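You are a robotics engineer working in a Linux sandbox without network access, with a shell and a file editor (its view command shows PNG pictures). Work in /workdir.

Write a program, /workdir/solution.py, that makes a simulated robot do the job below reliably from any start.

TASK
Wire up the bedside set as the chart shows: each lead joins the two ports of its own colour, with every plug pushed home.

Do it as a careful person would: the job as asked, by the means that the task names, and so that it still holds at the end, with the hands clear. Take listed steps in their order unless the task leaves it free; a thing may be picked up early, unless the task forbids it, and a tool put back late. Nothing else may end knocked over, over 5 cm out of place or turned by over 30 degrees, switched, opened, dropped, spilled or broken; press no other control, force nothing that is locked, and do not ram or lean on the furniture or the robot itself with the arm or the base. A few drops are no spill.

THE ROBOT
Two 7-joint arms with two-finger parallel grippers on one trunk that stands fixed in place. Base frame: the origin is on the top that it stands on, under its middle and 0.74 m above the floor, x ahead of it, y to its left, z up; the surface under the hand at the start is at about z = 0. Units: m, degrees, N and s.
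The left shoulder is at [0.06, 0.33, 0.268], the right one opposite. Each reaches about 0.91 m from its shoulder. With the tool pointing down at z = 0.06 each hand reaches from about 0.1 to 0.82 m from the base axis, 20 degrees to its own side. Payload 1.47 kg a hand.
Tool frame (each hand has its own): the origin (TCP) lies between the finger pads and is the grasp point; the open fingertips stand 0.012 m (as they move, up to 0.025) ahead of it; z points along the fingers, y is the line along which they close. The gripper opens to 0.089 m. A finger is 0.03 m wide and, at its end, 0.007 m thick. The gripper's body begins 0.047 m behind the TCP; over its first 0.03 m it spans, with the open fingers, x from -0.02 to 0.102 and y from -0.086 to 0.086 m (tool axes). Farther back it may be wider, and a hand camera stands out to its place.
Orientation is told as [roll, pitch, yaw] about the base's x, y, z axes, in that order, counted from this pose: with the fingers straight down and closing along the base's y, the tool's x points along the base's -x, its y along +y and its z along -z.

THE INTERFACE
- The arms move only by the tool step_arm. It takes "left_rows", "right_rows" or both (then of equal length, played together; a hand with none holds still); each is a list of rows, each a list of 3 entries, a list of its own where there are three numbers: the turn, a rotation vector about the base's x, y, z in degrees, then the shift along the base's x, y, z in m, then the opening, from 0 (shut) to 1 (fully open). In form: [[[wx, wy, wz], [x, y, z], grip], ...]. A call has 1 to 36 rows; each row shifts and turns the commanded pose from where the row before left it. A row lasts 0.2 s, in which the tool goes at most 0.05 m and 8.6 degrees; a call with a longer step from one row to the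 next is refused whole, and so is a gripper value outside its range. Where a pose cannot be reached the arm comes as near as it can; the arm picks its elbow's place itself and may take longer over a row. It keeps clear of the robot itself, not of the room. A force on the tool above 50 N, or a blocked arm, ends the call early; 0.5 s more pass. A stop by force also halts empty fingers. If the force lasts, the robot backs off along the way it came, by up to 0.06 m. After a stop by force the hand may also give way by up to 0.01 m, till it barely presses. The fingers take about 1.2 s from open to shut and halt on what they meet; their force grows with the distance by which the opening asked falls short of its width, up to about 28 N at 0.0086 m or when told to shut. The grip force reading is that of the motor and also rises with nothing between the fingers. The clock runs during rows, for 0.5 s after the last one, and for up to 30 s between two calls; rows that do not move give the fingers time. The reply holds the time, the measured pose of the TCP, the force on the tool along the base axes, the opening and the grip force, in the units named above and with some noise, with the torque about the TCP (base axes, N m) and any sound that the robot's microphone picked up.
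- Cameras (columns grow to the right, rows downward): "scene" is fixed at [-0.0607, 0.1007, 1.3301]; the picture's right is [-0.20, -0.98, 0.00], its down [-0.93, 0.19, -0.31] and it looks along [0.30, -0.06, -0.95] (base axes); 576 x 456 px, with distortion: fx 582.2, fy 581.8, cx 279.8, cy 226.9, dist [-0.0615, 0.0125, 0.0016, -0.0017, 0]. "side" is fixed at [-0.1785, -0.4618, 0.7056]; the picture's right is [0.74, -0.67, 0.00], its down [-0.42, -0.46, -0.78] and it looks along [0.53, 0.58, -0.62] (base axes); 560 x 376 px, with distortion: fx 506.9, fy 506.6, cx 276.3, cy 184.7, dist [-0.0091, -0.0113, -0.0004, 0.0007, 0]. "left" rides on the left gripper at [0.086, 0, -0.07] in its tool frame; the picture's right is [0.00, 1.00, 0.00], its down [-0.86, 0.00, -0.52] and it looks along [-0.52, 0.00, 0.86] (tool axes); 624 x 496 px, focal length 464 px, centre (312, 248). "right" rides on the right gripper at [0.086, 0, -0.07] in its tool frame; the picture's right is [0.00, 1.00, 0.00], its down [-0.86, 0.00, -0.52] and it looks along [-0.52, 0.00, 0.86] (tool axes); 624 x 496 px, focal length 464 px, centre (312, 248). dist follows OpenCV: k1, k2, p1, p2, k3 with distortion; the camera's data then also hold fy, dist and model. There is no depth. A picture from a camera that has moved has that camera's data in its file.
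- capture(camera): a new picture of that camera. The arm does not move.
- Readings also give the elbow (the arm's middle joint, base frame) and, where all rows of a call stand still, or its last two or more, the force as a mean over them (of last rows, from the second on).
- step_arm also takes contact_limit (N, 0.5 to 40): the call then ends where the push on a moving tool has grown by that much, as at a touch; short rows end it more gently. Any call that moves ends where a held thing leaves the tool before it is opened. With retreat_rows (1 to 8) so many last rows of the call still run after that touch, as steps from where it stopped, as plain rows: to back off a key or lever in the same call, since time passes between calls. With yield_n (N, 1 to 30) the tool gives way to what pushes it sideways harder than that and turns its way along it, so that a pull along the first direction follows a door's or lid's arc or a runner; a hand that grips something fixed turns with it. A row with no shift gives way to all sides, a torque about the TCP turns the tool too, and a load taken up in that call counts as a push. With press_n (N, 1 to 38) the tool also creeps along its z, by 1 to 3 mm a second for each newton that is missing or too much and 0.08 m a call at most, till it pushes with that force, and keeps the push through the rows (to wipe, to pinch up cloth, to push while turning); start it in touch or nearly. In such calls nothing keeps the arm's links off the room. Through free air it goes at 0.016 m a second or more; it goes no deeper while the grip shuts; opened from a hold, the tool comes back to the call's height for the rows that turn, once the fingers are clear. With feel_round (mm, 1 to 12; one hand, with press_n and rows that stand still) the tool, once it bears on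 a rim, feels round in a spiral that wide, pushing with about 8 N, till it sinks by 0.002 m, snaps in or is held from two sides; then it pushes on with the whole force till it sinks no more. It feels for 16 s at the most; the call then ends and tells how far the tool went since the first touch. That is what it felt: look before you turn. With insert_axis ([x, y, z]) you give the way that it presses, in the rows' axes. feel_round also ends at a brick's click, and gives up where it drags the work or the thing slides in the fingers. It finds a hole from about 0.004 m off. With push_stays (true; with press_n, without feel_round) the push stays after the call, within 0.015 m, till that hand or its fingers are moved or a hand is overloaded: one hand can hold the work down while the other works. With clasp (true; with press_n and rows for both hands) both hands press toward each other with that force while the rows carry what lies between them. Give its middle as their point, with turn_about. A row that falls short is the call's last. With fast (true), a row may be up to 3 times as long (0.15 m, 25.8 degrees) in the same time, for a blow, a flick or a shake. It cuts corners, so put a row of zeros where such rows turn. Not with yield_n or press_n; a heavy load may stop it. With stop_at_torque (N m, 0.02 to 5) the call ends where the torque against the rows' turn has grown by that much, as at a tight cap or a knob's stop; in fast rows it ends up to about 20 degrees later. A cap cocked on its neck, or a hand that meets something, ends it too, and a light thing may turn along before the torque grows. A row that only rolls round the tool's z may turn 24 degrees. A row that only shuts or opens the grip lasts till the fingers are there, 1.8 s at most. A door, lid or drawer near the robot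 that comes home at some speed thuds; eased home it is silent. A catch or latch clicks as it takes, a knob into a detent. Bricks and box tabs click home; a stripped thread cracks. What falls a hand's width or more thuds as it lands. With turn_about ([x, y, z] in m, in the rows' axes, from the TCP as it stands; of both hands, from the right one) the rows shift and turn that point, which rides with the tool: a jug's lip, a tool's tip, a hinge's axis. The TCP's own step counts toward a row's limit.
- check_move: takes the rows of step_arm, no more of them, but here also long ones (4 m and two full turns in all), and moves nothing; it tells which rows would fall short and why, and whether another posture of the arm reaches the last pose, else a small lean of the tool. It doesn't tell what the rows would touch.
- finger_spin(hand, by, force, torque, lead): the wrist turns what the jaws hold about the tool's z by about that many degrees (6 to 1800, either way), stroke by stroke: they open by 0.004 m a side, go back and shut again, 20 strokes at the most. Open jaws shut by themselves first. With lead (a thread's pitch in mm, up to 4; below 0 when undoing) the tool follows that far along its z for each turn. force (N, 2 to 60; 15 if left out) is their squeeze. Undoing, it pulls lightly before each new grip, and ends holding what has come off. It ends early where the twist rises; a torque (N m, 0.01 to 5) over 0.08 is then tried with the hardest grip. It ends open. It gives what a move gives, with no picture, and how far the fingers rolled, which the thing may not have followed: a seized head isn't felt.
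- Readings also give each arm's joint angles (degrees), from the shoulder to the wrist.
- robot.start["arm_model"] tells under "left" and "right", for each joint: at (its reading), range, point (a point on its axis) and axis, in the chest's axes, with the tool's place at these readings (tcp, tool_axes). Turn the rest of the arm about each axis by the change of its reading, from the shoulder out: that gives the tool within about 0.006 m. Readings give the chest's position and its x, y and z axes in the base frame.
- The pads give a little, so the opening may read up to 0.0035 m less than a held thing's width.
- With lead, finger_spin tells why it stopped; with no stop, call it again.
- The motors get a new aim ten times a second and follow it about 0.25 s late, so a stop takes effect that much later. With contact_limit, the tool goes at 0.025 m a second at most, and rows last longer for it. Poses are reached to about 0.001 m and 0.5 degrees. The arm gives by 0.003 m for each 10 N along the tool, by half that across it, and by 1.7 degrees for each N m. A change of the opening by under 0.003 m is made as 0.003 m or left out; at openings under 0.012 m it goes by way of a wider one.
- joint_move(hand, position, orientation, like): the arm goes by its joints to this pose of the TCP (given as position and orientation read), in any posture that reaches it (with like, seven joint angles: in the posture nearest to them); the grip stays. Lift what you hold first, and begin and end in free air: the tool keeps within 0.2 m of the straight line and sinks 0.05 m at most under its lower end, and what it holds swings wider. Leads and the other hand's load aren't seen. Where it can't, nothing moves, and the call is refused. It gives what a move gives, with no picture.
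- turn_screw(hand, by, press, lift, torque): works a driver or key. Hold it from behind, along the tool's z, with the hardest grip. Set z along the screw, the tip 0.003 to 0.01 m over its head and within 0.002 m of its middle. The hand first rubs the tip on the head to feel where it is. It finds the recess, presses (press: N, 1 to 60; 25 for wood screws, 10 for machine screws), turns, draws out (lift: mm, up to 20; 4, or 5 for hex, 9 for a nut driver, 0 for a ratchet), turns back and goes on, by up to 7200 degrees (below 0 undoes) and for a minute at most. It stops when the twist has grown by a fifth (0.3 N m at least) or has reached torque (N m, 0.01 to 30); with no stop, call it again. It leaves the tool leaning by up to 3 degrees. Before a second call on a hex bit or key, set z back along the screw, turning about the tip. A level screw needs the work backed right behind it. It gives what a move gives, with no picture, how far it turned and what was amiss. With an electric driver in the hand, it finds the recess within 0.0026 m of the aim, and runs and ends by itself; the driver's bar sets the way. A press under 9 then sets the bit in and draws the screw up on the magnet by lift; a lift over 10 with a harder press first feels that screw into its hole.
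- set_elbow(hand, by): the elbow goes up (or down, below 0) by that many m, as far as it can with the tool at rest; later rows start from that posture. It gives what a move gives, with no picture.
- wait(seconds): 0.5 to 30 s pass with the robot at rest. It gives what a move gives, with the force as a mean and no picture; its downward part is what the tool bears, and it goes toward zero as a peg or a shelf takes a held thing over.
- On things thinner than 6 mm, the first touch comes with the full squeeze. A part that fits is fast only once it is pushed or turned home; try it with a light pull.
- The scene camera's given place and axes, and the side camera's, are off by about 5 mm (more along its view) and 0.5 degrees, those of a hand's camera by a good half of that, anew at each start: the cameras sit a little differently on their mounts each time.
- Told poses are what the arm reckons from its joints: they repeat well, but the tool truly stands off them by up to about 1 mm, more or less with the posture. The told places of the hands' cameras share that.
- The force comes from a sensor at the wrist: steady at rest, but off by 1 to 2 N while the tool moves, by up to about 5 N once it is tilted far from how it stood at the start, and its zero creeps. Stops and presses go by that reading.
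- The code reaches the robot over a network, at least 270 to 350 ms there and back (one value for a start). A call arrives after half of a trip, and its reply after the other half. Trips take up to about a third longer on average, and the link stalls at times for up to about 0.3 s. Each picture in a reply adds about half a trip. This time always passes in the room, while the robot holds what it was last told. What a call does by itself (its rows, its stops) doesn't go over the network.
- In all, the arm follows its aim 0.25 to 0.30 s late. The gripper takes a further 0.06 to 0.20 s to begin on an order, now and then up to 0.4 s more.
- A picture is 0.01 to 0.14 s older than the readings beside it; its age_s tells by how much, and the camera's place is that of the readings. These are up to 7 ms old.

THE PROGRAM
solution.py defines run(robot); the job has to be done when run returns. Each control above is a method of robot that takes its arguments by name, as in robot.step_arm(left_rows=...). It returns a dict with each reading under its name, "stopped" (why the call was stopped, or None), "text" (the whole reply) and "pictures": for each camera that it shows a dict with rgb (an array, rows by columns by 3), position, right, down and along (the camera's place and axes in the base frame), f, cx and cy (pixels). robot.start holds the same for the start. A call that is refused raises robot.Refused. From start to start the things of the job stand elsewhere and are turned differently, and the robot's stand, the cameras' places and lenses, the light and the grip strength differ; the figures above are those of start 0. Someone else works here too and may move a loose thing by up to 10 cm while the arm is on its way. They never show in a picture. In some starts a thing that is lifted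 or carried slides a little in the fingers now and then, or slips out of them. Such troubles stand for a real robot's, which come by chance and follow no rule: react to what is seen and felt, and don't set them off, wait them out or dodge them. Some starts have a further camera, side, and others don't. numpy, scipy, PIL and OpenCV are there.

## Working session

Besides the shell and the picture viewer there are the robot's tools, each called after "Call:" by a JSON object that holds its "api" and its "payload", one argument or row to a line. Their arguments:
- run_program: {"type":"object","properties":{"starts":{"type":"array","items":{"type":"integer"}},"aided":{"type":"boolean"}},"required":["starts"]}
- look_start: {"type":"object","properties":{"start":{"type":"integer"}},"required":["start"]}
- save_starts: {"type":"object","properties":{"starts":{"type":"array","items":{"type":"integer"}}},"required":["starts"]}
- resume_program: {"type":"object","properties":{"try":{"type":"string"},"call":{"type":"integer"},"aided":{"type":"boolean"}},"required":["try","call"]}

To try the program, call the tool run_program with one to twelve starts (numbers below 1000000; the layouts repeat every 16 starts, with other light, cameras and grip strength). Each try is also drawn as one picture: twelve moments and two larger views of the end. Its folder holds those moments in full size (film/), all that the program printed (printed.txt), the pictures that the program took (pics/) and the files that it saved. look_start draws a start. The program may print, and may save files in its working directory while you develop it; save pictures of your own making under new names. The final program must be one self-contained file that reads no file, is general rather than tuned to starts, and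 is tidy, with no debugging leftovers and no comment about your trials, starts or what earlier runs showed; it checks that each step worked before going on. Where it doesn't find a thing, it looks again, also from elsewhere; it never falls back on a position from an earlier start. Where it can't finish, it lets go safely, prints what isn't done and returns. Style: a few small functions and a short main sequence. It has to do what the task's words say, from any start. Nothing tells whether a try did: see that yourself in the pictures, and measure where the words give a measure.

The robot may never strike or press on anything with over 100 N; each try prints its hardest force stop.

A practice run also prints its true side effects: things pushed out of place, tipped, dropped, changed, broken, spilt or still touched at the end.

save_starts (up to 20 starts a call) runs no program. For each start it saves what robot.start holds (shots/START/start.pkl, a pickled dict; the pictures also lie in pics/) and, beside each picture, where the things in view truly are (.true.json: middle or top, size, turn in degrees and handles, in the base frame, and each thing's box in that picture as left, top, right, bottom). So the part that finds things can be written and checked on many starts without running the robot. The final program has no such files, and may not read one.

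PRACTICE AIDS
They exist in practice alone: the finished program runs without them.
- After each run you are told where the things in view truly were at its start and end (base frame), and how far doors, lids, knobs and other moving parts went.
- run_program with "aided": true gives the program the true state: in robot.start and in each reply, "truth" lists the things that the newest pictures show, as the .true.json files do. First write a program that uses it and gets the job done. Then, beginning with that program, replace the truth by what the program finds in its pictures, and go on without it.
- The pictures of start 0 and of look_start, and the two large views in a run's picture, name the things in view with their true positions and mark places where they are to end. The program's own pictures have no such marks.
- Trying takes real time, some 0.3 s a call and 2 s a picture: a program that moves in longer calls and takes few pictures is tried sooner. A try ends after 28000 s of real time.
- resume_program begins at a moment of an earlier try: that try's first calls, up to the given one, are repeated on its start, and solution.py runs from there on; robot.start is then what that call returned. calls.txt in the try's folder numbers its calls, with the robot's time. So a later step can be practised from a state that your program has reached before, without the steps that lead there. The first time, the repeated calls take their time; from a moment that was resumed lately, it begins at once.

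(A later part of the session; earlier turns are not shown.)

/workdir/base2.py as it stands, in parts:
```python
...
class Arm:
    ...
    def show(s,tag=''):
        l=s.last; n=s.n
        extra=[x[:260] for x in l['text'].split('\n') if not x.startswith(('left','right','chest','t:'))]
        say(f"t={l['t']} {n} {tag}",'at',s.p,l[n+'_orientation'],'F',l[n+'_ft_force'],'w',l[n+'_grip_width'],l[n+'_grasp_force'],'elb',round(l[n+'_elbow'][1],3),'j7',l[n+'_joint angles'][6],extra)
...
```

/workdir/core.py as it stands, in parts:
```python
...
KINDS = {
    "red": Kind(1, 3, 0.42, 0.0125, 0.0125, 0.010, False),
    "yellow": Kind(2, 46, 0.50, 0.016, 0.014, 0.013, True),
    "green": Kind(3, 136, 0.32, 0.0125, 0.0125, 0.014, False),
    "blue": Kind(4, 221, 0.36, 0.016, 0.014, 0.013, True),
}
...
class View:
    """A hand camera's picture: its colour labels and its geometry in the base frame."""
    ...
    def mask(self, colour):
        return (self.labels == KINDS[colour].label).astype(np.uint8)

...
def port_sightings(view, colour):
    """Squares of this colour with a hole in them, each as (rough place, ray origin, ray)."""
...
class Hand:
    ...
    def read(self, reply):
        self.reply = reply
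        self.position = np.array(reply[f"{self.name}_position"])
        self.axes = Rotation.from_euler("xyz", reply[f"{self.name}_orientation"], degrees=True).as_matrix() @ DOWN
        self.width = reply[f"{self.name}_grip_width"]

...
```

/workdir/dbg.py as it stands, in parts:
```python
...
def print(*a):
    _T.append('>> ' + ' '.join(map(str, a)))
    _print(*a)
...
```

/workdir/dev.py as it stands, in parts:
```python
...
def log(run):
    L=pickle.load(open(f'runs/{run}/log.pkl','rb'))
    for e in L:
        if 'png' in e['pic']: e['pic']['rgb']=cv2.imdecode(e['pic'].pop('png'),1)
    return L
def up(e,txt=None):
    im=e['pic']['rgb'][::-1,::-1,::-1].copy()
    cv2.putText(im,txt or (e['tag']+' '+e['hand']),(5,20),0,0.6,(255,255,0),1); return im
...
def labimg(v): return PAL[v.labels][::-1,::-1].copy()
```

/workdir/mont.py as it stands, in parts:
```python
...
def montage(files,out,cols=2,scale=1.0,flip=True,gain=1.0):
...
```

View /workdir/runs/030_start1600/film.png

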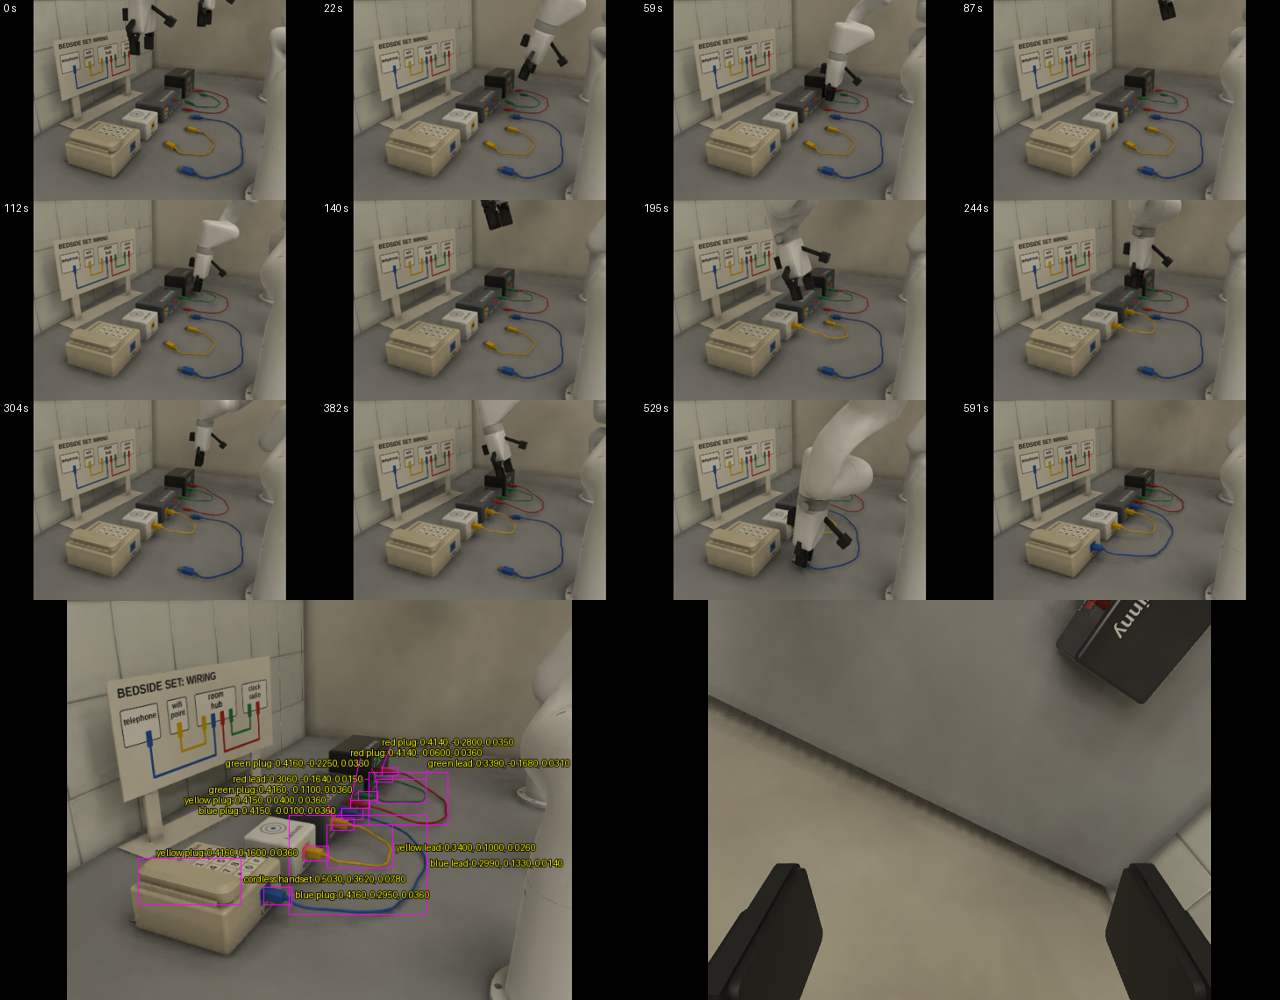

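```bash
cd /workdir && (cat core.py dbg.py; echo 'MAX_ROUNDS = 16') > solution.py; ls runs/031_start1608/pics | head -30 | tr '\n' ' '
```

```text
000_left.json 000_left.png 000_right.json 000_right.png 000_scene.json 000_scene.png 000_side.json 000_side.png 003_left.json 003_left.png 006_left.json 006_left.png 008_left.json 008_left.png 010_left.json 010_left.png 014_right.json 014_right.png 016_right.json 016_right.png 019_right.json 019_right.png 021_right.json 021_right.png 025_left.json 025_left.png 026_right.json 026_right.png 030_right.json 030_right.png 
```

Call:
{"api": "run_program", "payload": {
  "starts": [1608]
}}

```text
start 1608: the program ran to its end; ended at 902 s after 465 calls; force stops 0; side effects: none; picture: runs/032_start1608/film.png
truly, at the start (base frame, m): blue lead middle [0.201, 0.151, 0.002]; blue plug middle [0.328, 0.298, 0.007], turned -110.0 degrees; blue plug middle [0.296, -0.02, 0.007], turned -96.0 degrees; yellow lead middle [0.234, 0.065, 0.003]; yellow plug middle [0.28, 0.149, 0.007], turned -77.0 degrees; yellow plug middle [0.324, 0.033, 0.007], turned -61.0 degrees; green lead middle [0.319, -0.142, 0.003]; green plug middle [0.403, -0.1, 0.006], turned -111.0 degrees; green plug middle [0.377, -0.216, 0.006], turned -94.0 degrees; red lead middle [0.215, -0.193, 0.002]; red plug middle [0.325, -0.08, 0.006], turned -93.0 degrees; red plug middle [0.313, -0.316, 0.006], turned -79.0 degrees; wiring chart middle [0.644, -0.091, 0.15], turned -84.0 degrees; cordless handset middle [0.503, 0.362, 0.078], turned -90.0 degrees
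truly, at the end (base frame, m): blue lead middle [0.299, 0.133, 0.013]; blue plug middle [0.415, 0.295, 0.036], turned -89.0 degrees; blue plug middle [0.415, -0.01, 0.036], turned -88.0 degrees; yellow lead middle [0.34, 0.1, 0.026]; yellow plug middle [0.415, 0.16, 0.036], turned -90.0 degrees; yellow plug middle [0.415, 0.04, 0.036], turned -90.0 degrees; green lead middle [0.332, -0.164, 0.018]; green plug middle [0.416, -0.11, 0.036], turned -90.0 degrees; green plug middle [0.399, -0.215, 0.006], turned -81.0 degrees; red lead middle [0.306, -0.164, 0.016]; red plug middle [0.413, -0.06, 0.037], turned -87.0 degrees; red plug middle [0.414, -0.28, 0.036], turned -89.0 degrees; cordless handset middle [0.503, 0.362, 0.078], turned -90.0 degrees
Not done: the green port at y = -0.24 is empty.
```

```bash
cd /workdir && grep -n '^## shift\|^## find' runs/032_start1608/trace.txt | cut -c1-520; grep -n '^>>\|^## inspect\|^## inhand' runs/032_start1608/trace.txt | cut -c1-100 | awk '/inspect|inhand/{printf "%s ", $NF; next}{print}';  n=$(grep -n '>> pick green.*empty' runs/032_start1608/trace.txt | head -1 | cut -d: -f1); sed -n "$((n-22)),$((n))p" runs/032_start1608/trace.txt | cut -c1-330; python3 - <<'E'
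import os; os.chdir('/workdir')
import sys; sys.path.insert(0,'.')
import re
from dev import *; from core import *; from mont import montage
run='032_start1608'; t=open(f'runs/{run}/trace.txt').read()
sh={h:np.array(eval(v)) for h,v in re.findall(r'## shift (\w+) (\S+)',t)}
L=[e for e in log(run) if 'survey' in e['tag']]
for e in L:
    v=View(e['pic'],sh[e['hand']])
    print(e['tag'],e['hand'],[(c,(s[0]*1000).round(1).tolist()) for c in KINDS for s in port_sightings(v,c)])
ims=[up(e) for e in L if e['hand']=='right']
montage(ims,'v/show.png',2,1.0)
E
```

```text
6:## shift left [-0.0062,-0.0017,-0.0032]
12:## shift right [0.0002,0.0008,-0.0112]
13:## find_ports [Port(red [0.4288,-0.0601,0.0358] 2.6) Port(red [0.4277,-0.2803,0.0364] 2.6) Port(yellow [0.4285,0.1605,0.0362] 2.6) Port(yellow [0.4292,0.0402,0.0358] 2.6) Port(green [0.4287,-0.1101,0.036] 2.6) Port(green [0.483,-0.2395,0.0406] 2.6) Port(blue [0.4292,-0.0099,0.0358] 2.6) Port(blue [0.4276,0.2952,0.0367] 2.6)]
-0.0005 0. 46:>> pick yellow left insert held=True: home
0.0015 0.0009 79:>> pick green right insert held=True: home
0.0001 0.0011 112:>> pick yellow left insert held=True: home
None 145:>> pick green right insert held=True: empty
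0.0004 0.0006 180:>> pick red right insert held=True: home
None 213:>> pick green right insert held=True: empty
-0.0004 0.0016 245:>> pick blue left insert held=True: home
0.0034 0.001 277:>> pick red right insert held=True: home
0.0009 -0.0004 308:>> pick blue right insert held=True: home
331:>> pick green right carry held=True: empty
None 362:>> pick green right insert held=True: empty
None 393:>> pick green right insert held=True: empty
416:>> pick green right drag held=True: empty
None 447:>> pick green right insert held=True: empty
None 478:>> pick green right insert held=True: empty
None 509:>> pick green right insert held=True: empty
511:>> Not done: the green port at y = -0.24 is empty.
111 t=202 r joint take<work_on [0.3666,-0.2255,0.1597] [0.2,-7.8,7.8] F[-0.2,0.7,0.3] w0.0251 elb-0.385 j4=158 j7=-162 dq2 
113 t=204 r step_ take<work_on [0.3663,-0.2253,0.0817] [0.2,-7.8,7.8] F[-0.6,0.3,0.1] w0.0251 elb-0.355 j4=164 j7=-161  
114 t=207 r step_ feel_down<take [0.3663,-0.2251,0.0353] [0.2,-7.9,7.8] F[-0.6,0.4,0.3] w0.0251 elb-0.328 j4=165 j7=-161  
115 t=209 r step_ feel_down<take [0.3668,-0.2251,0.0271] [0.2,-7.8,7.8] F[-0.4,0.7,0.6] w0.0251 elb-0.322 j4=165 j7=-161  ["stopped in row 6 (right hand): the force on the tool changed by as much as was asked; the commanded pose now lies on the row's line, as far along as the tool got"]
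116 t=210 r step_ take<work_on [0.3664,-0.2253,0.0281] [0.2,-7.8,7.8] F[-0.6,0.5,0.4] w0.0251 elb-0.323 j4=165 j7=-161  
117 t=212 r step_ grip<take [0.3664,-0.2253,0.028] [0.2,-7.8,7.8] F[-0.5,0.5,0.4] w0.0116 elb-0.323 j4=165 j7=-161  
## take True
118 t=215 r step_ lift<deliver [0.3613,-0.2254,0.0773] [0.2,-7.8,7.8] F[-0.5,0.4,-0.4] w0.0116 elb-0.356 j4=165 j7=-160  
119 t=216 r step_ bring_to_port<deliver [0.3614,-0.2254,0.0771] [0.2,-7.8,7.8] F[-0.4,0.1,-0.4] w0.0116 elb-0.355 j4=165 j7=-160  
120 t=218 r step_ bring_to_port<deliver [0.3894,-0.2345,0.0763] [0.,-7.9,5.1] F[-1.3,0.3,0.1] w0.0116 elb-0.344 j4=161 j7=-161  ["stopped in row 2 (right hand): the force on the tool changed by as much as was asked; the commanded pose now lies on the row's line, as far along as the tool got"]
## bring_to_port False
121 t=219 r step_ take_back<deliver [0.3895,-0.2343,0.0761] [0.,-7.8,5.1] F[-3.,-0.2,0.4] w0.0116 elb-0.344 j4=160 j7=-161  
122 t=220 r step_ take_back<deliver [0.3895,-0.2341,0.0765] [0.,-7.7,5.1] F[-2.9,0.5,-0.6] w0.0116 elb-0.344 j4=160 j7=-161  
123 t=222 r step_ lay_down<take_back [0.3894,-0.2361,0.0767] [0.1,-7.8,4.4] F[-3.4,-0.6,0.4] w0.0116 elb-0.345 j4=161 j7=-160  ["stopped in row 1 (right hand): the force on the tool changed by as much as was asked; the commanded pose now lies on the row's line, as far along as the tool got"]
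124 t=223 r step_ lay_down<take_back [0.3822,-0.2238,0.0774] [0.1,-7.9,4.5] F[-0.7,0.2,0.] w0.0116 elb-0.345 j4=161 j7=-158  
125 t=227 r step_ lay_down<take_back [0.3822,-0.2233,0.0296] [0.1,-7.9,4.5] F[-0.3,0.5,0.3] w0.0116 elb-0.318 j4=162 j7=-158  
126 t=228 r step_ grip<withdraw [0.3821,-0.2232,0.0297] [-0.3,-8.1,4.5] F[-0.5,0.3,0.4] w0.0257 elb-0.318 j4=162 j7=-156  
127 t=231 r step_ withdraw<work_on [0.3785,-0.2237,0.0694] [-0.3,-8.1,4.5] F[-0.5,0.4,0.2] w0.0257 elb-0.342 j4=162 j7=-156  
128 t=236 r step_ withdraw<work_on [0.3687,-0.2245,0.1615] [-0.3,-8.1,4.6] F[-0.4,0.3,0.] w0.0257 elb-0.386 j4=158 j7=-157  
129 t=238 r step_ grip<withdraw [0.3688,-0.2244,0.1615] [-0.3,-8.1,4.5] F[-0.4,0.1,0.2] w0.0888 elb-0.386 j4=158 j7=-157  
130 t=240 r joint inspect<work_on [0.4478,-0.2409,0.1601] [-0.1,17.8,2.6] F[-0.3,0.7,-0.1] w0.0888 elb-0.372 j4=121 j7=-162 dq0 
## inspect None
>> pick green right insert held=True: empty
3 survey left [('blue', [429.3, 295.1, 36.0])]
5 survey left [('yellow', [428.8, 160.2, 36.0]), ('blue', [428.2, 295.4, 36.0])]
7 survey left [('yellow', [428.5, 160.5, 36.0]), ('yellow', [428.9, 40.3, 36.0]), ('blue', [427.8, 296.1, 36.0]), ('blue', [429.2, -9.8, 36.0])]
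9 survey left [('red', [428.9, -59.5, 36.0]), ('yellow', [428.1, 161.2, 36.0]), ('yellow', [428.5, 40.7, 36.0]), ('green', [429.4, -109.7, 36.0]), ('blue', [428.7, -9.6, 36.0])]
12 survey right [('red', [428.8, -280.1, 36.0]), ('green', [490.1, -248.1, 36.0]), ('green', [471.0, -265.6, 36.0]), ('green', [463.8, -256.0, 36.0]), ('green', [492.0, -225.1, 36.0]), ('green', [487.6, -241.7, 36.0]), ('green', [464.5, -233.6, 36.0]), ('green', [429.2, -224.8, 36.0])]
14 survey right [('red', [428.4, -280.3, 36.0]), ('green', [428.8, -225.3, 36.0]), ('green', [429.7, -109.6, 36.0])]
16 survey right [('red', [427.3, -280.6, 36.0]), ('red', [428.9, -60.0, 36.0]), ('yellow', [429.7, 40.5, 36.0]), ('green', [427.7, -225.6, 36.0]), ('green', [428.6, -110.3, 36.0]), ('blue', [429.3, -9.7, 36.0])]
18 survey right [('red', [427.8, -60.6, 36.0]), ('yellow', [428.7, 39.6, 36.0]), ('yellow', [429.6, 160.4, 36.0]), ('green', [427.5, -110.4, 36.0]), ('blue', [428.4, -10.4, 36.0])]
```

View /workdir/v/show.png

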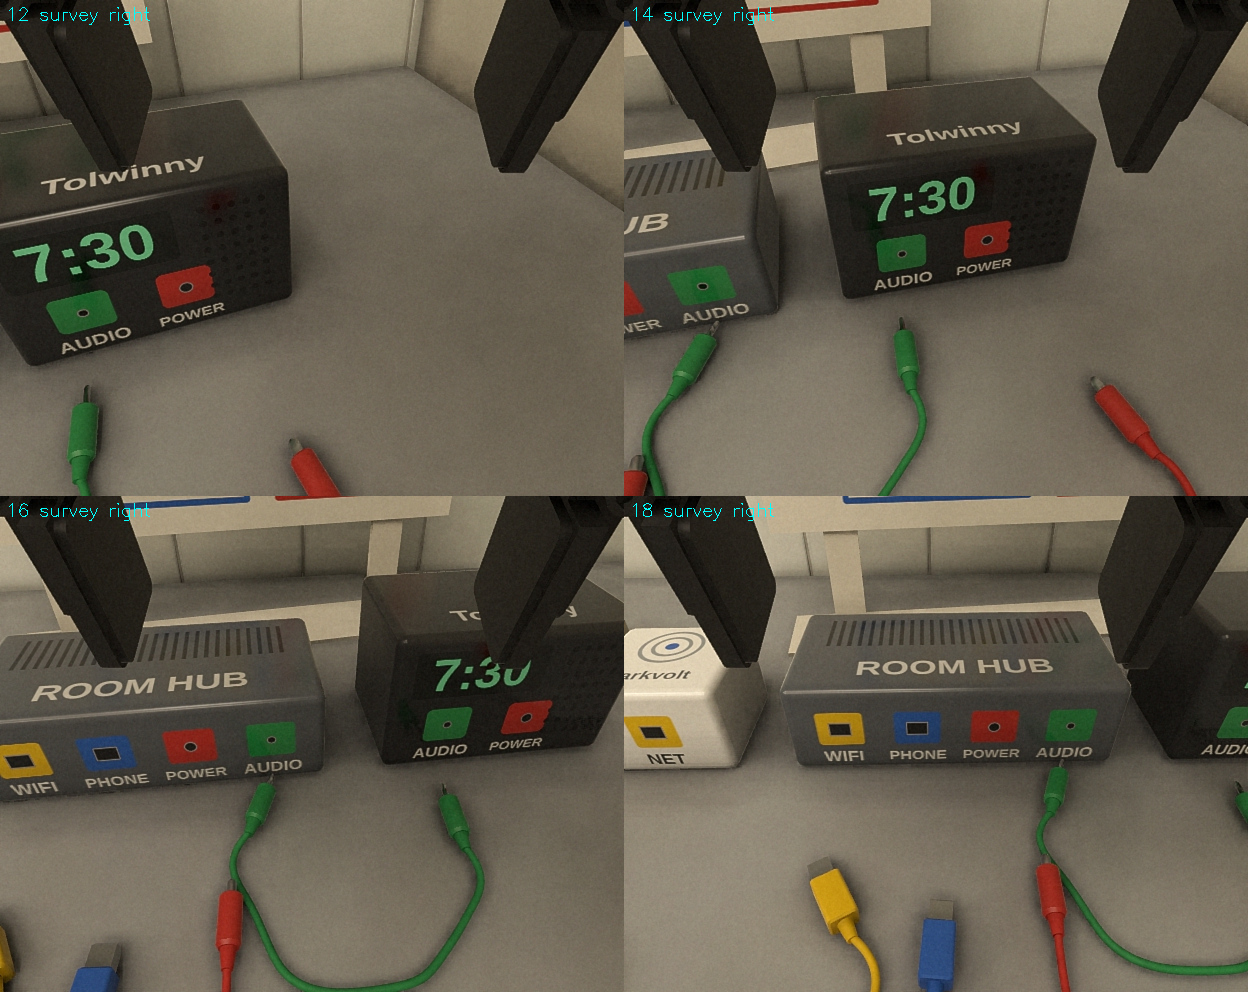

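```bash
cd /workdir && python3 - <<'E'
from dev import *; from core import *; from mont import montage
run='032_start1608'
L=[e for e in log(run) if 'survey' in e['tag'] and e['hand']=='right']
montage([labimg(View(e['pic'])) for e in L[:2]],'v/show.png',2,1.0)
v=View(L[0]['pic']); cs,tree=cv2.findContours(v.mask('green'), cv2.RETR_CCOMP, cv2.CHAIN_APPROX_NONE)
for n,c in enumerate(cs):
    o=tree[0,n,3]; m=cv2.moments(c)
    if o>=0 and m['m00']>=6: print(n,o,m['m00'],cv2.contourArea(cs[o]),cv2.contourArea(cv2.convexHull(cs[o])))
rgb=L[0]['pic']['rgb']; print(np.median(rgb[:248:4,::4].reshape(-1,3),axis=0), rgb[495-250,623-110], rgb[495-290,623-20])
E
```

```text
1 0 6.0 108.5 117.0
2 0 10.0 108.5 117.0
5 0 13.0 108.5 117.0
8 6 6.0 1024.0 1042.5
9 6 7.5 1024.0 1042.5
14 6 11.5 1024.0 1042.5
20 6 7.0 1024.0 1042.5
21 6 19.0 1024.0 1042.5
22 6 8.5 1024.0 1042.5
23 6 10.0 1024.0 1042.5
25 6 7.0 1024.0 1042.5
26 6 6.0 1024.0 1042.5
27 6 216.5 1024.0 1042.5
28 6 24.0 1024.0 1042.5
30 6 7.0 1024.0 1042.5
33 6 6.0 1024.0 1042.5
34 6 14.5 1024.0 1042.5
39 6 17.5 1024.0 1042.5
41 40 10.0 842.5 1203.0
44 40 8.5 842.5 1203.0
45 40 11.0 842.5 1203.0
46 40 8.0 842.5 1203.0
48 40 7.0 842.5 1203.0
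49 40 34.5 842.5 1203.0
50 40 27.0 842.5 1203.0
53 40 8.5 842.5 1203.0
54 40 6.0 842.5 1203.0
58 40 8.0 842.5 1203.0
59 40 12.0 842.5 1203.0
60 40 10.0 842.5 1203.0
63 40 7.0 842.5 1203.0
64 40 7.0 842.5 1203.0
65 40 8.0 842.5 1203.0
68 40 6.0 842.5 1203.0
69 40 27.0 842.5 1203.0
72 70 12.5 175.5 197.0
73 70 10.0 175.5 197.0
74 70 11.5 175.5 197.0
77 75 9.0 655.0 990.0
78 75 11.5 655.0 990.0
79 75 6.0 655.0 990.0
80 75 8.0 655.0 990.0
85 75 6.0 655.0 990.0
86 75 8.0 655.0 990.0
87 75 7.0 655.0 990.0
89 75 19.0 655.0 990.0
91 75 14.5 655.0 990.0
93 75 8.0 655.0 990.0
94 75 6.0 655.0 990.0
95 75 8.0 655.0 990.0
98 75 6.0 655.0 990.0
99 75 29.0 655.0 990.0
102 101 91.5 2247.0 2314.0
[107.  98.  83.] [108 165 117] [31 28 22]
```

View /workdir/v/show.png

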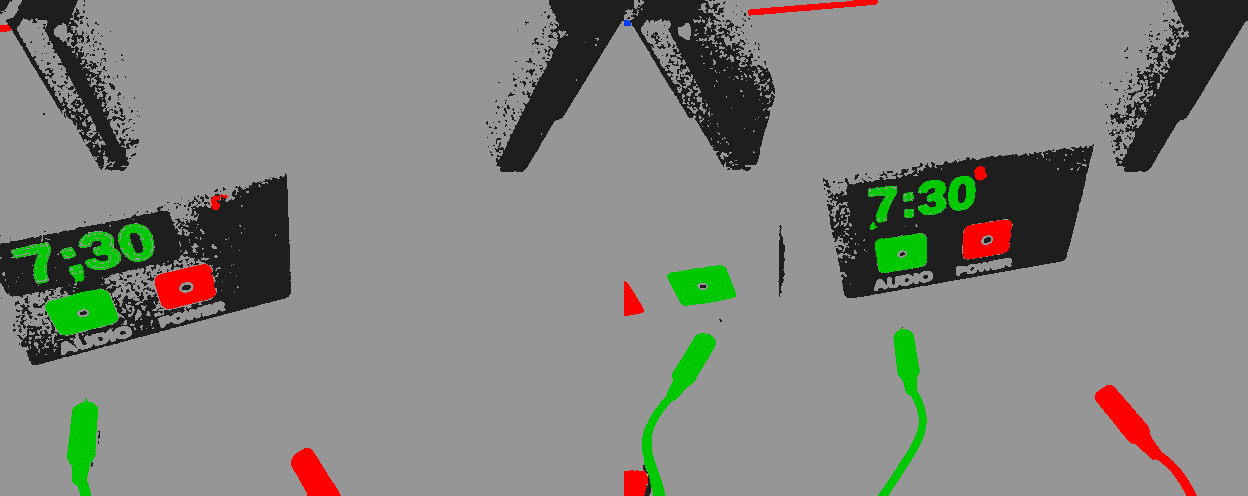

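```bash
cd /workdir; ls; wc -l core.py; sed -n 1,330p core.py
```

```text
armtest.py
base.py
base2.py
cal.py
core.py
core_v1.py
core_v2.py
core_v3.py
core_v4.py
core_v5.py
core_v6.py
dbg.py
dev.py
exp_lib.py
inj.py
k2.py
kin.py
mkres.py
mont.py
pics
pr.py
runs
see.py
shots
sight.pkl
sol_v1.py
solution.py
start0
summ.py
t1.py
t2.py
t3.py
t_dec.py
t_det.py
t_fit.py
t_plan.py
t_ports.py
t_show.py
tr.py
v
1008 core.py
"""Wires up the bedside set: both plugs of every lead go home in the ports of its colour.

The hand cameras find the ports once and the loose plugs anew before every pick. A plug that
can't be taken where it lies is first moved to a free spot. Lengths in m, angles in degrees.
"""
from collections import Counter, namedtuple
from dataclasses import dataclass, field, replace
from itertools import product

import cv2
import numpy as np
from scipy.optimize import least_squares, minimize
from scipy.spatial import cKDTree
from scipy.spatial.transform import Rotation

# The leads and ports.
Kind = namedtuple("Kind", "label hue saturation width height nose boxy")
KINDS = {
    "red": Kind(1, 3, 0.42, 0.0125, 0.0125, 0.010, False),
    "yellow": Kind(2, 46, 0.50, 0.016, 0.014, 0.013, True),
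    "green": Kind(3, 136, 0.32, 0.0125, 0.0125, 0.014, False),
    "blue": Kind(4, 221, 0.36, 0.016, 0.014, 0.013, True),
}
PLAIN, HIDDEN = 0, 5                # pixel labels beside those of the four colours
BODY, BOOT, CORD = 0.028, 0.010, 0.004
PATCH, PATCH_HEIGHT = 0.028, 0.036  # the coloured square round a port, and roughly how high it sits
DEVICE_HEIGHT = 0.11
LEAST_MATCH = 0.15                  # of a plug's outline with the picture

# The gripper.
DOWN = np.diag([-1.0, 1.0, -1.0])   # tool axes with the fingers straight down
FULL_OPENING = 0.089
TIP, HALF_FINGER = 0.0247, 0.0135   # a nearly shut fingertip: how far ahead of the TCP, half its width
OPEN_TIP = np.array([0.0129, 0.050, 0.012])  # near edge of a wide open fingertip, tool frame
GRIP_BACK = 0.007                   # the pads hold a plug this far behind the middle of its body
PUSH_LEAN = -8                      # leaning back keeps the gripper's body off the devices
HOVER = 0.16                        # the TCP's height for moves over the devices
RUN_UP = 0.04                       # a carried plug is lined up this far before its seat
UP, STILL = np.array([0.0, 0.0, 1.0]), np.zeros(3)
MAX_ROUNDS = 45


# ---------------------------------------------------------------- geometry

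def turned(heading, lean=0.0):
    (ch, cl), (sh, sl) = np.cos(np.radians([heading, lean])), np.sin(np.radians([heading, lean]))
    return np.array([[ch * cl, -sh, ch * sl], [sh * cl, ch, sh * sl], [-sl, 0, cl]])


def direction(heading):
    return turned(heading)[:, 0]


def heading_of(vector):
    return np.degrees(np.arctan2(vector[1], vector[0]))


def wrapped(angle):
    return (angle + 180) % 360 - 180


def level(point, height):
    return np.array([point[0], point[1], height])


def apart(a, b):
    """Distance as seen from above."""
    return np.linalg.norm((a - b)[..., :2], axis=-1)


def turn_between(axes, new_axes):
    return Rotation.from_matrix(new_axes @ axes.T).as_rotvec(degrees=True)


Pose = namedtuple("Pose", "position axes")


def tool_pose(position, heading, lean):
    return Pose(np.array(position), turned(heading, lean) @ DOWN)


def at_level(pose, height):
    return Pose(level(pose.position, height), pose.axes)


@dataclass(eq=False)
class Port:
    colour: str
    place: np.ndarray               # middle of the hole
    heading: float                  # the way in
    state: str = "empty"            # "empty", "loose" or "home"
    depth: float = np.inf           # how far ahead of its seat the plug was seen when it had been felt home
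    mate: "Port" = None             # the port for the lead's other end
    setbacks: Counter = field(default_factory=Counter)

    @property
    def inward(self):
        return direction(self.heading)

    @property
    def seat(self):
        return self.place - self.inward * BODY / 2

    @property
    def span(self):
        return apart(self.place, self.mate.place)

    @property
    def was_home(self):
        return self.depth < np.inf

    def gap(self, points):
        """How far points are in front of the devices."""
        return (self.place - points) @ self.inward


@dataclass(eq=False)
class Plug:
    colour: str
    centre: np.ndarray              # middle of its body
    heading: float                  # the way its nose points
    match: float
    cord: list                      # points along the cord, from the plug on
    port: Port = None
    covers: int = 0                 # how many other plugs its cord would come to lie on, once it is in
    cords_to_come: np.ndarray = None  # points where the other leads' cords will then hang


# ---------------------------------------------------------------- pictures

def colour_labels(rgb):
    """Labels each pixel by lead colour, with the table top as the grey reference."""
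    smooth = cv2.GaussianBlur(rgb.astype(np.float32), (0, 0), 0.7)
    table = np.median(smooth[: len(rgb) // 2: 4, ::4].reshape(-1, 3), axis=0)
    hue, saturation, value = cv2.split(cv2.cvtColor(smooth / np.maximum(table, 1), cv2.COLOR_RGB2HSV))
    labels = np.where(value < 0.33, HIDDEN, PLAIN).astype(np.uint8)
    for kind in KINDS.values():
        strong = (saturation > kind.saturation) & (saturation * value > 0.14)
        labels[strong & (np.abs(wrapped(hue - kind.hue)) < 20)] = kind.label
    return labels


class View:
    """A hand camera's picture: its colour labels and its geometry in the base frame."""

    def __init__(self, picture, shift=(0, 0, 0)):
        self.axes = np.array([picture["right"], picture["down"], picture["along"]])
        self.origin = np.array(picture["position"]) + shift @ self.axes
        self.focal, self.centre = picture["f"], np.array([picture["cx"], picture["cy"]])
        self.labels = colour_labels(picture["rgb"])

    def scale(self, points):
        """Pixels per metre at the points."""
        return self.focal / np.maximum((points - self.origin) @ self.axes[2], 0.01)

    def project(self, points):
        return self.centre + (points - self.origin) @ self.axes[:2].T * self.scale(points)[..., None]

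    def ray(self, pixels):
        return (pixels - self.centre) / self.focal @ self.axes[:2] + self.axes[2]

    def at_height(self, pixels, height):
        ray = self.ray(pixels)
        return self.origin + ray * ((height - self.origin[2]) / np.minimum(ray[..., 2], -0.05))[..., None]

    def mask(self, colour):
        return (self.labels == KINDS[colour].label).astype(np.uint8)

    def paint(self, image, corners, value):
        cv2.fillConvexPoly(image, np.round(self.project(corners)).astype(np.int32), value)

    def hide_patch(self, port):
        square = np.array([[0, -1, -1], [0, -1, 1], [0, 1, 1], [0, 1, -1]]) * (PATCH / 2 + 0.004)
        self.paint(self.labels, port.place + square @ turned(port.heading).T, HIDDEN)

    def evidence(self, colour):
        """Per pixel: 1 for this colour, -1 for plain background, 0 where something may hide it."""
        others = sum(self.mask(other) for other in KINDS if other != colour)
        plain = (self.labels == PLAIN) & (cv2.dilate(others, np.ones((5, 5))) == 0)
        image = self.mask(colour).astype(np.float32) - plain
        image[[0, -1]] = image[:, [0, -1]] = 0
        return cv2.GaussianBlur(image, (0, 0), 0.8)


def pixels_of(mask):
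    return np.argwhere(mask)[:, ::-1]


def fingertip_pixels(pictures):
    """The open fingertips: the ends of the two areas that stay dark in all of the pictures."""
    brightest = np.max([picture["rgb"].max(axis=2) for picture in pictures], axis=0)
    grey = cv2.GaussianBlur(brightest.astype(np.float32), (0, 0), 0.8)
    dark = grey < 0.7 * np.percentile(grey, 4) + 0.3 * np.median(grey)
    _, areas, stats, _ = cv2.connectedComponentsWithStats(dark.astype(np.uint8))
    tips = []
    for area in np.argsort(-stats[1:, cv2.CC_STAT_AREA])[:2] + 1:
        rows, columns = np.nonzero(areas == area)
        end = np.argmax(np.bincount(rows) >= 12)
        tips.append((columns[(rows >= end) & (rows < end + 4)].mean(), end))
    return np.array(sorted(tips))


def port_sightings(view, colour):
    """Squares of this colour with a hole in them, each as (rough place, ray origin, ray)."""
    contours, tree = cv2.findContours(view.mask(colour), cv2.RETR_CCOMP, cv2.CHAIN_APPROX_NONE)
    least, most = (0.1, 0.5) if KINDS[colour].boxy else (0.015, 0.18)
    for number, contour in enumerate(contours):
        outer, hole = tree[0, number, 3], cv2.moments(contour)
        if outer >= 0 and hole["m00"] >= 6:
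            pixel = np.array([hole["m10"], hole["m01"]]) / hole["m00"]
            place, ray = view.at_height(pixel, PATCH_HEIGHT), view.ray(pixel)
            patch = cv2.contourArea(contours[outer])
            if 0.35 < patch / (PATCH * view.scale(place)) ** 2 < 1.4 and least < hole["m00"] / patch < most:
                yield place, view.origin, ray / np.linalg.norm(ray)


def port_places(views, colour):
    """Where the rays of two or more sightings cross, at about the patches' height; the two best seen such places."""
    sightings, places = [s for view in views for s in port_sightings(view, colour)], []
    groups = [[s for s in sightings if apart(s[0], seed[0]) < 0.018] for seed in sightings]
    for group in sorted((group for group in groups if len(group) > 1), key=len, reverse=True):
        terms = [(np.eye(3) - np.outer(ray, ray), origin) for _, origin, ray in group]
        terms.append((0.3 * np.outer(UP, UP), PATCH_HEIGHT * UP))
        place = np.linalg.solve(sum(weight for weight, _ in terms), sum(weight @ point for weight, point in terms))
        if abs(place[2] - PATCH_HEIGHT) < 0.01 and all(apart(place, other) > PATCH for other in places):
            places.append(place)
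    return places[:2]


def plug_parts(kind):
    """Corner points of a plug's body and boot, about the body's middle, with x toward the nose."""
    angles = np.radians(np.arange(0, 360, 30))
    circle = np.column_stack([np.cos(angles), np.sin(angles)])
    section = np.clip(1.3 * circle, -1, 1) if kind.boxy else circle

    def ring(x, shape, width, height):
        return np.column_stack([np.full(len(shape), x), shape * [width / 2, height / 2]])

    body = [ring(x, section, kind.width, kind.height) for x in (-BODY / 2, BODY / 2)]
    boot = [ring(-BODY / 2, circle, 0.008, 0.008), ring(-BODY / 2 - BOOT, circle, 0.0055, 0.0055)]
    return np.array([np.vstack(body), np.vstack(boot)])


PARTS = {colour: plug_parts(kind) for colour, kind in KINDS.items()}
AHEAD = np.array([list(product((0.024, 0.032), (-0.005, 0.005), (-0.004, 0)))])  # where a lead has ended


def outline_match(view, evidence, parts, centre, heading):
    """Mean evidence (-1 to 1) under the outline that these parts of a plug have in this pose."""
    middle = view.project(centre)
    if np.any(middle < 0) or np.any(middle > np.array(evidence.shape[::-1]) - 1):
        return -1.0
    outlines = view.project(centre + parts @ turned(heading).T) - middle
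    half = int(min(np.abs(outlines).max(), 200)) + 3
    cover = np.zeros((2 * half + 1, 2 * half + 1), np.uint8)
    for outline in np.round((outlines + half) * 16).astype(np.int32):
        cv2.fillConvexPoly(cover, cv2.convexHull(outline), 255, cv2.LINE_AA, 4)
    return float((cv2.getRectSubPix(evidence, cover.shape, tuple(middle)) * cover).sum() / cover.sum())


def trace_cord(view, colour, centre, heading):
    """Follows the cord from a lying plug's boot on, also under cords that cross it."""
    points = view.at_height(pixels_of(view.mask(colour)), CORD / 2)
    tree, way = cKDTree(points), -direction(heading)
    cord = [level(centre + way * (BODY / 2 + BOOT), CORD / 2)]
    leaps = np.array([0.006, 0.012, 0.018, 0.026])
    while len(cord) < 28:
        ahead = tree.query_ball_point(cord[-1] + np.outer(leaps, way), np.maximum(0.35 * leaps, 0.0048))
        near = next((near for near in ahead if len(near) >= 5), None)
        if near is None:
            break
        cord.append(points[near].mean(axis=0))
        way = direction(heading_of(cord[-1] - cord[-2]))
    return cord


def fit_plug(view, colour, guess, headings):
    """The plug lying on the table that best explains the picture near a guess."""
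    evidence, height = view.evidence(colour), KINDS[colour].height / 2

    def misfit(pose):
        return -outline_match(view, evidence, PARTS[colour], level(pose, height), pose[2])

    def fitted(pose):
        simplex = pose + np.vstack([np.zeros(3), np.diag([0.003, 0.003, 10])])
        fit = minimize(misfit, pose, method="Nelder-Mead", options={"initial_simplex": simplex, "maxfev": 120})
        centre, heading = level(fit.x, height), wrapped(fit.x[2])
        cord_ahead = max(outline_match(view, np.maximum(evidence, 0), AHEAD, centre, heading), 0)
        return Plug(colour, centre, heading, -fit.fun - cord_ahead, trace_cord(view, colour, centre, heading))

    poses = sorted((level(guess, heading) for heading in headings), key=misfit)[:4]
    return max(map(fitted, poses), key=lambda plug: plug.match + 0.02 * min(len(plug.cord), 6))


def seen_ahead(view, colour, centre, heading):
    """How far ahead of this pose a plug's rear half is seen, or None if no plug is there."""
    evidence = view.evidence(colour)
    front = np.array([[0, -1, 0], [0, 1, 0], [2, 1, 0], [2, -1, 0]]) * 0.03
    view.paint(evidence, centre + front @ turned(heading).T, 0)
    offsets = np.arange(-0.014, 0.008, 0.00025)
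    matches = np.array([outline_match(view, evidence, PARTS[colour], centre + offset * direction(heading), heading)
                        for offset in offsets])
    offset = offsets[matches > matches.max() - 0.004].mean()
    return offset if matches.max() > 0.12 and offset > -0.012 else None


def is_loose(plug, view, ports):
    """Whether a fit is a plug on the table, and neither a plugged one nor a mark on a device."""
    plugged = [view.at_height(view.project(port.seat + ahead * port.inward), plug.centre[2])
               for port in ports if port.state != "empty" for ahead in (-0.01, 0, 0.01, 0.02)]
    return (plug.match > LEAST_MATCH and len(plug.cord) > 1 and ports[0].gap(plug.centre) > -0.12
            and ports[0].gap(np.array(plug.cord)).max() > 0.025
            and all(apart(plug.centre, place) > 0.012 for place in plugged))


def thickest_places(view, colour):
    """The few pixels where the lead looks thickest: its plugs are among them, even half hidden."""
    thick = cv2.GaussianBlur(view.mask(colour).astype(np.float32), (0, 0), 0.004 * view.focal / view.origin[2])
    peaks = (thick > 0.3) & (thick == cv2.dilate(thick, np.ones((15, 15))))
    return pixels_of(peaks)[np.argsort(-thick[peaks])[:6]]


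def lying_plugs(views, ports):
    """The loose plugs of the lead for this pair of ports, each paired with an empty port."""
    colour, empty = ports[0].colour, [port for port in ports if port.state == "empty"]
    found, plugs = [], []
    for view in views if empty else []:
        for pixel in thickest_places(view, colour):
            plug = fit_plug(view, colour, view.at_height(pixel, KINDS[colour].height / 2), range(0, 360, 30))
            if is_loose(plug, view, ports):
```

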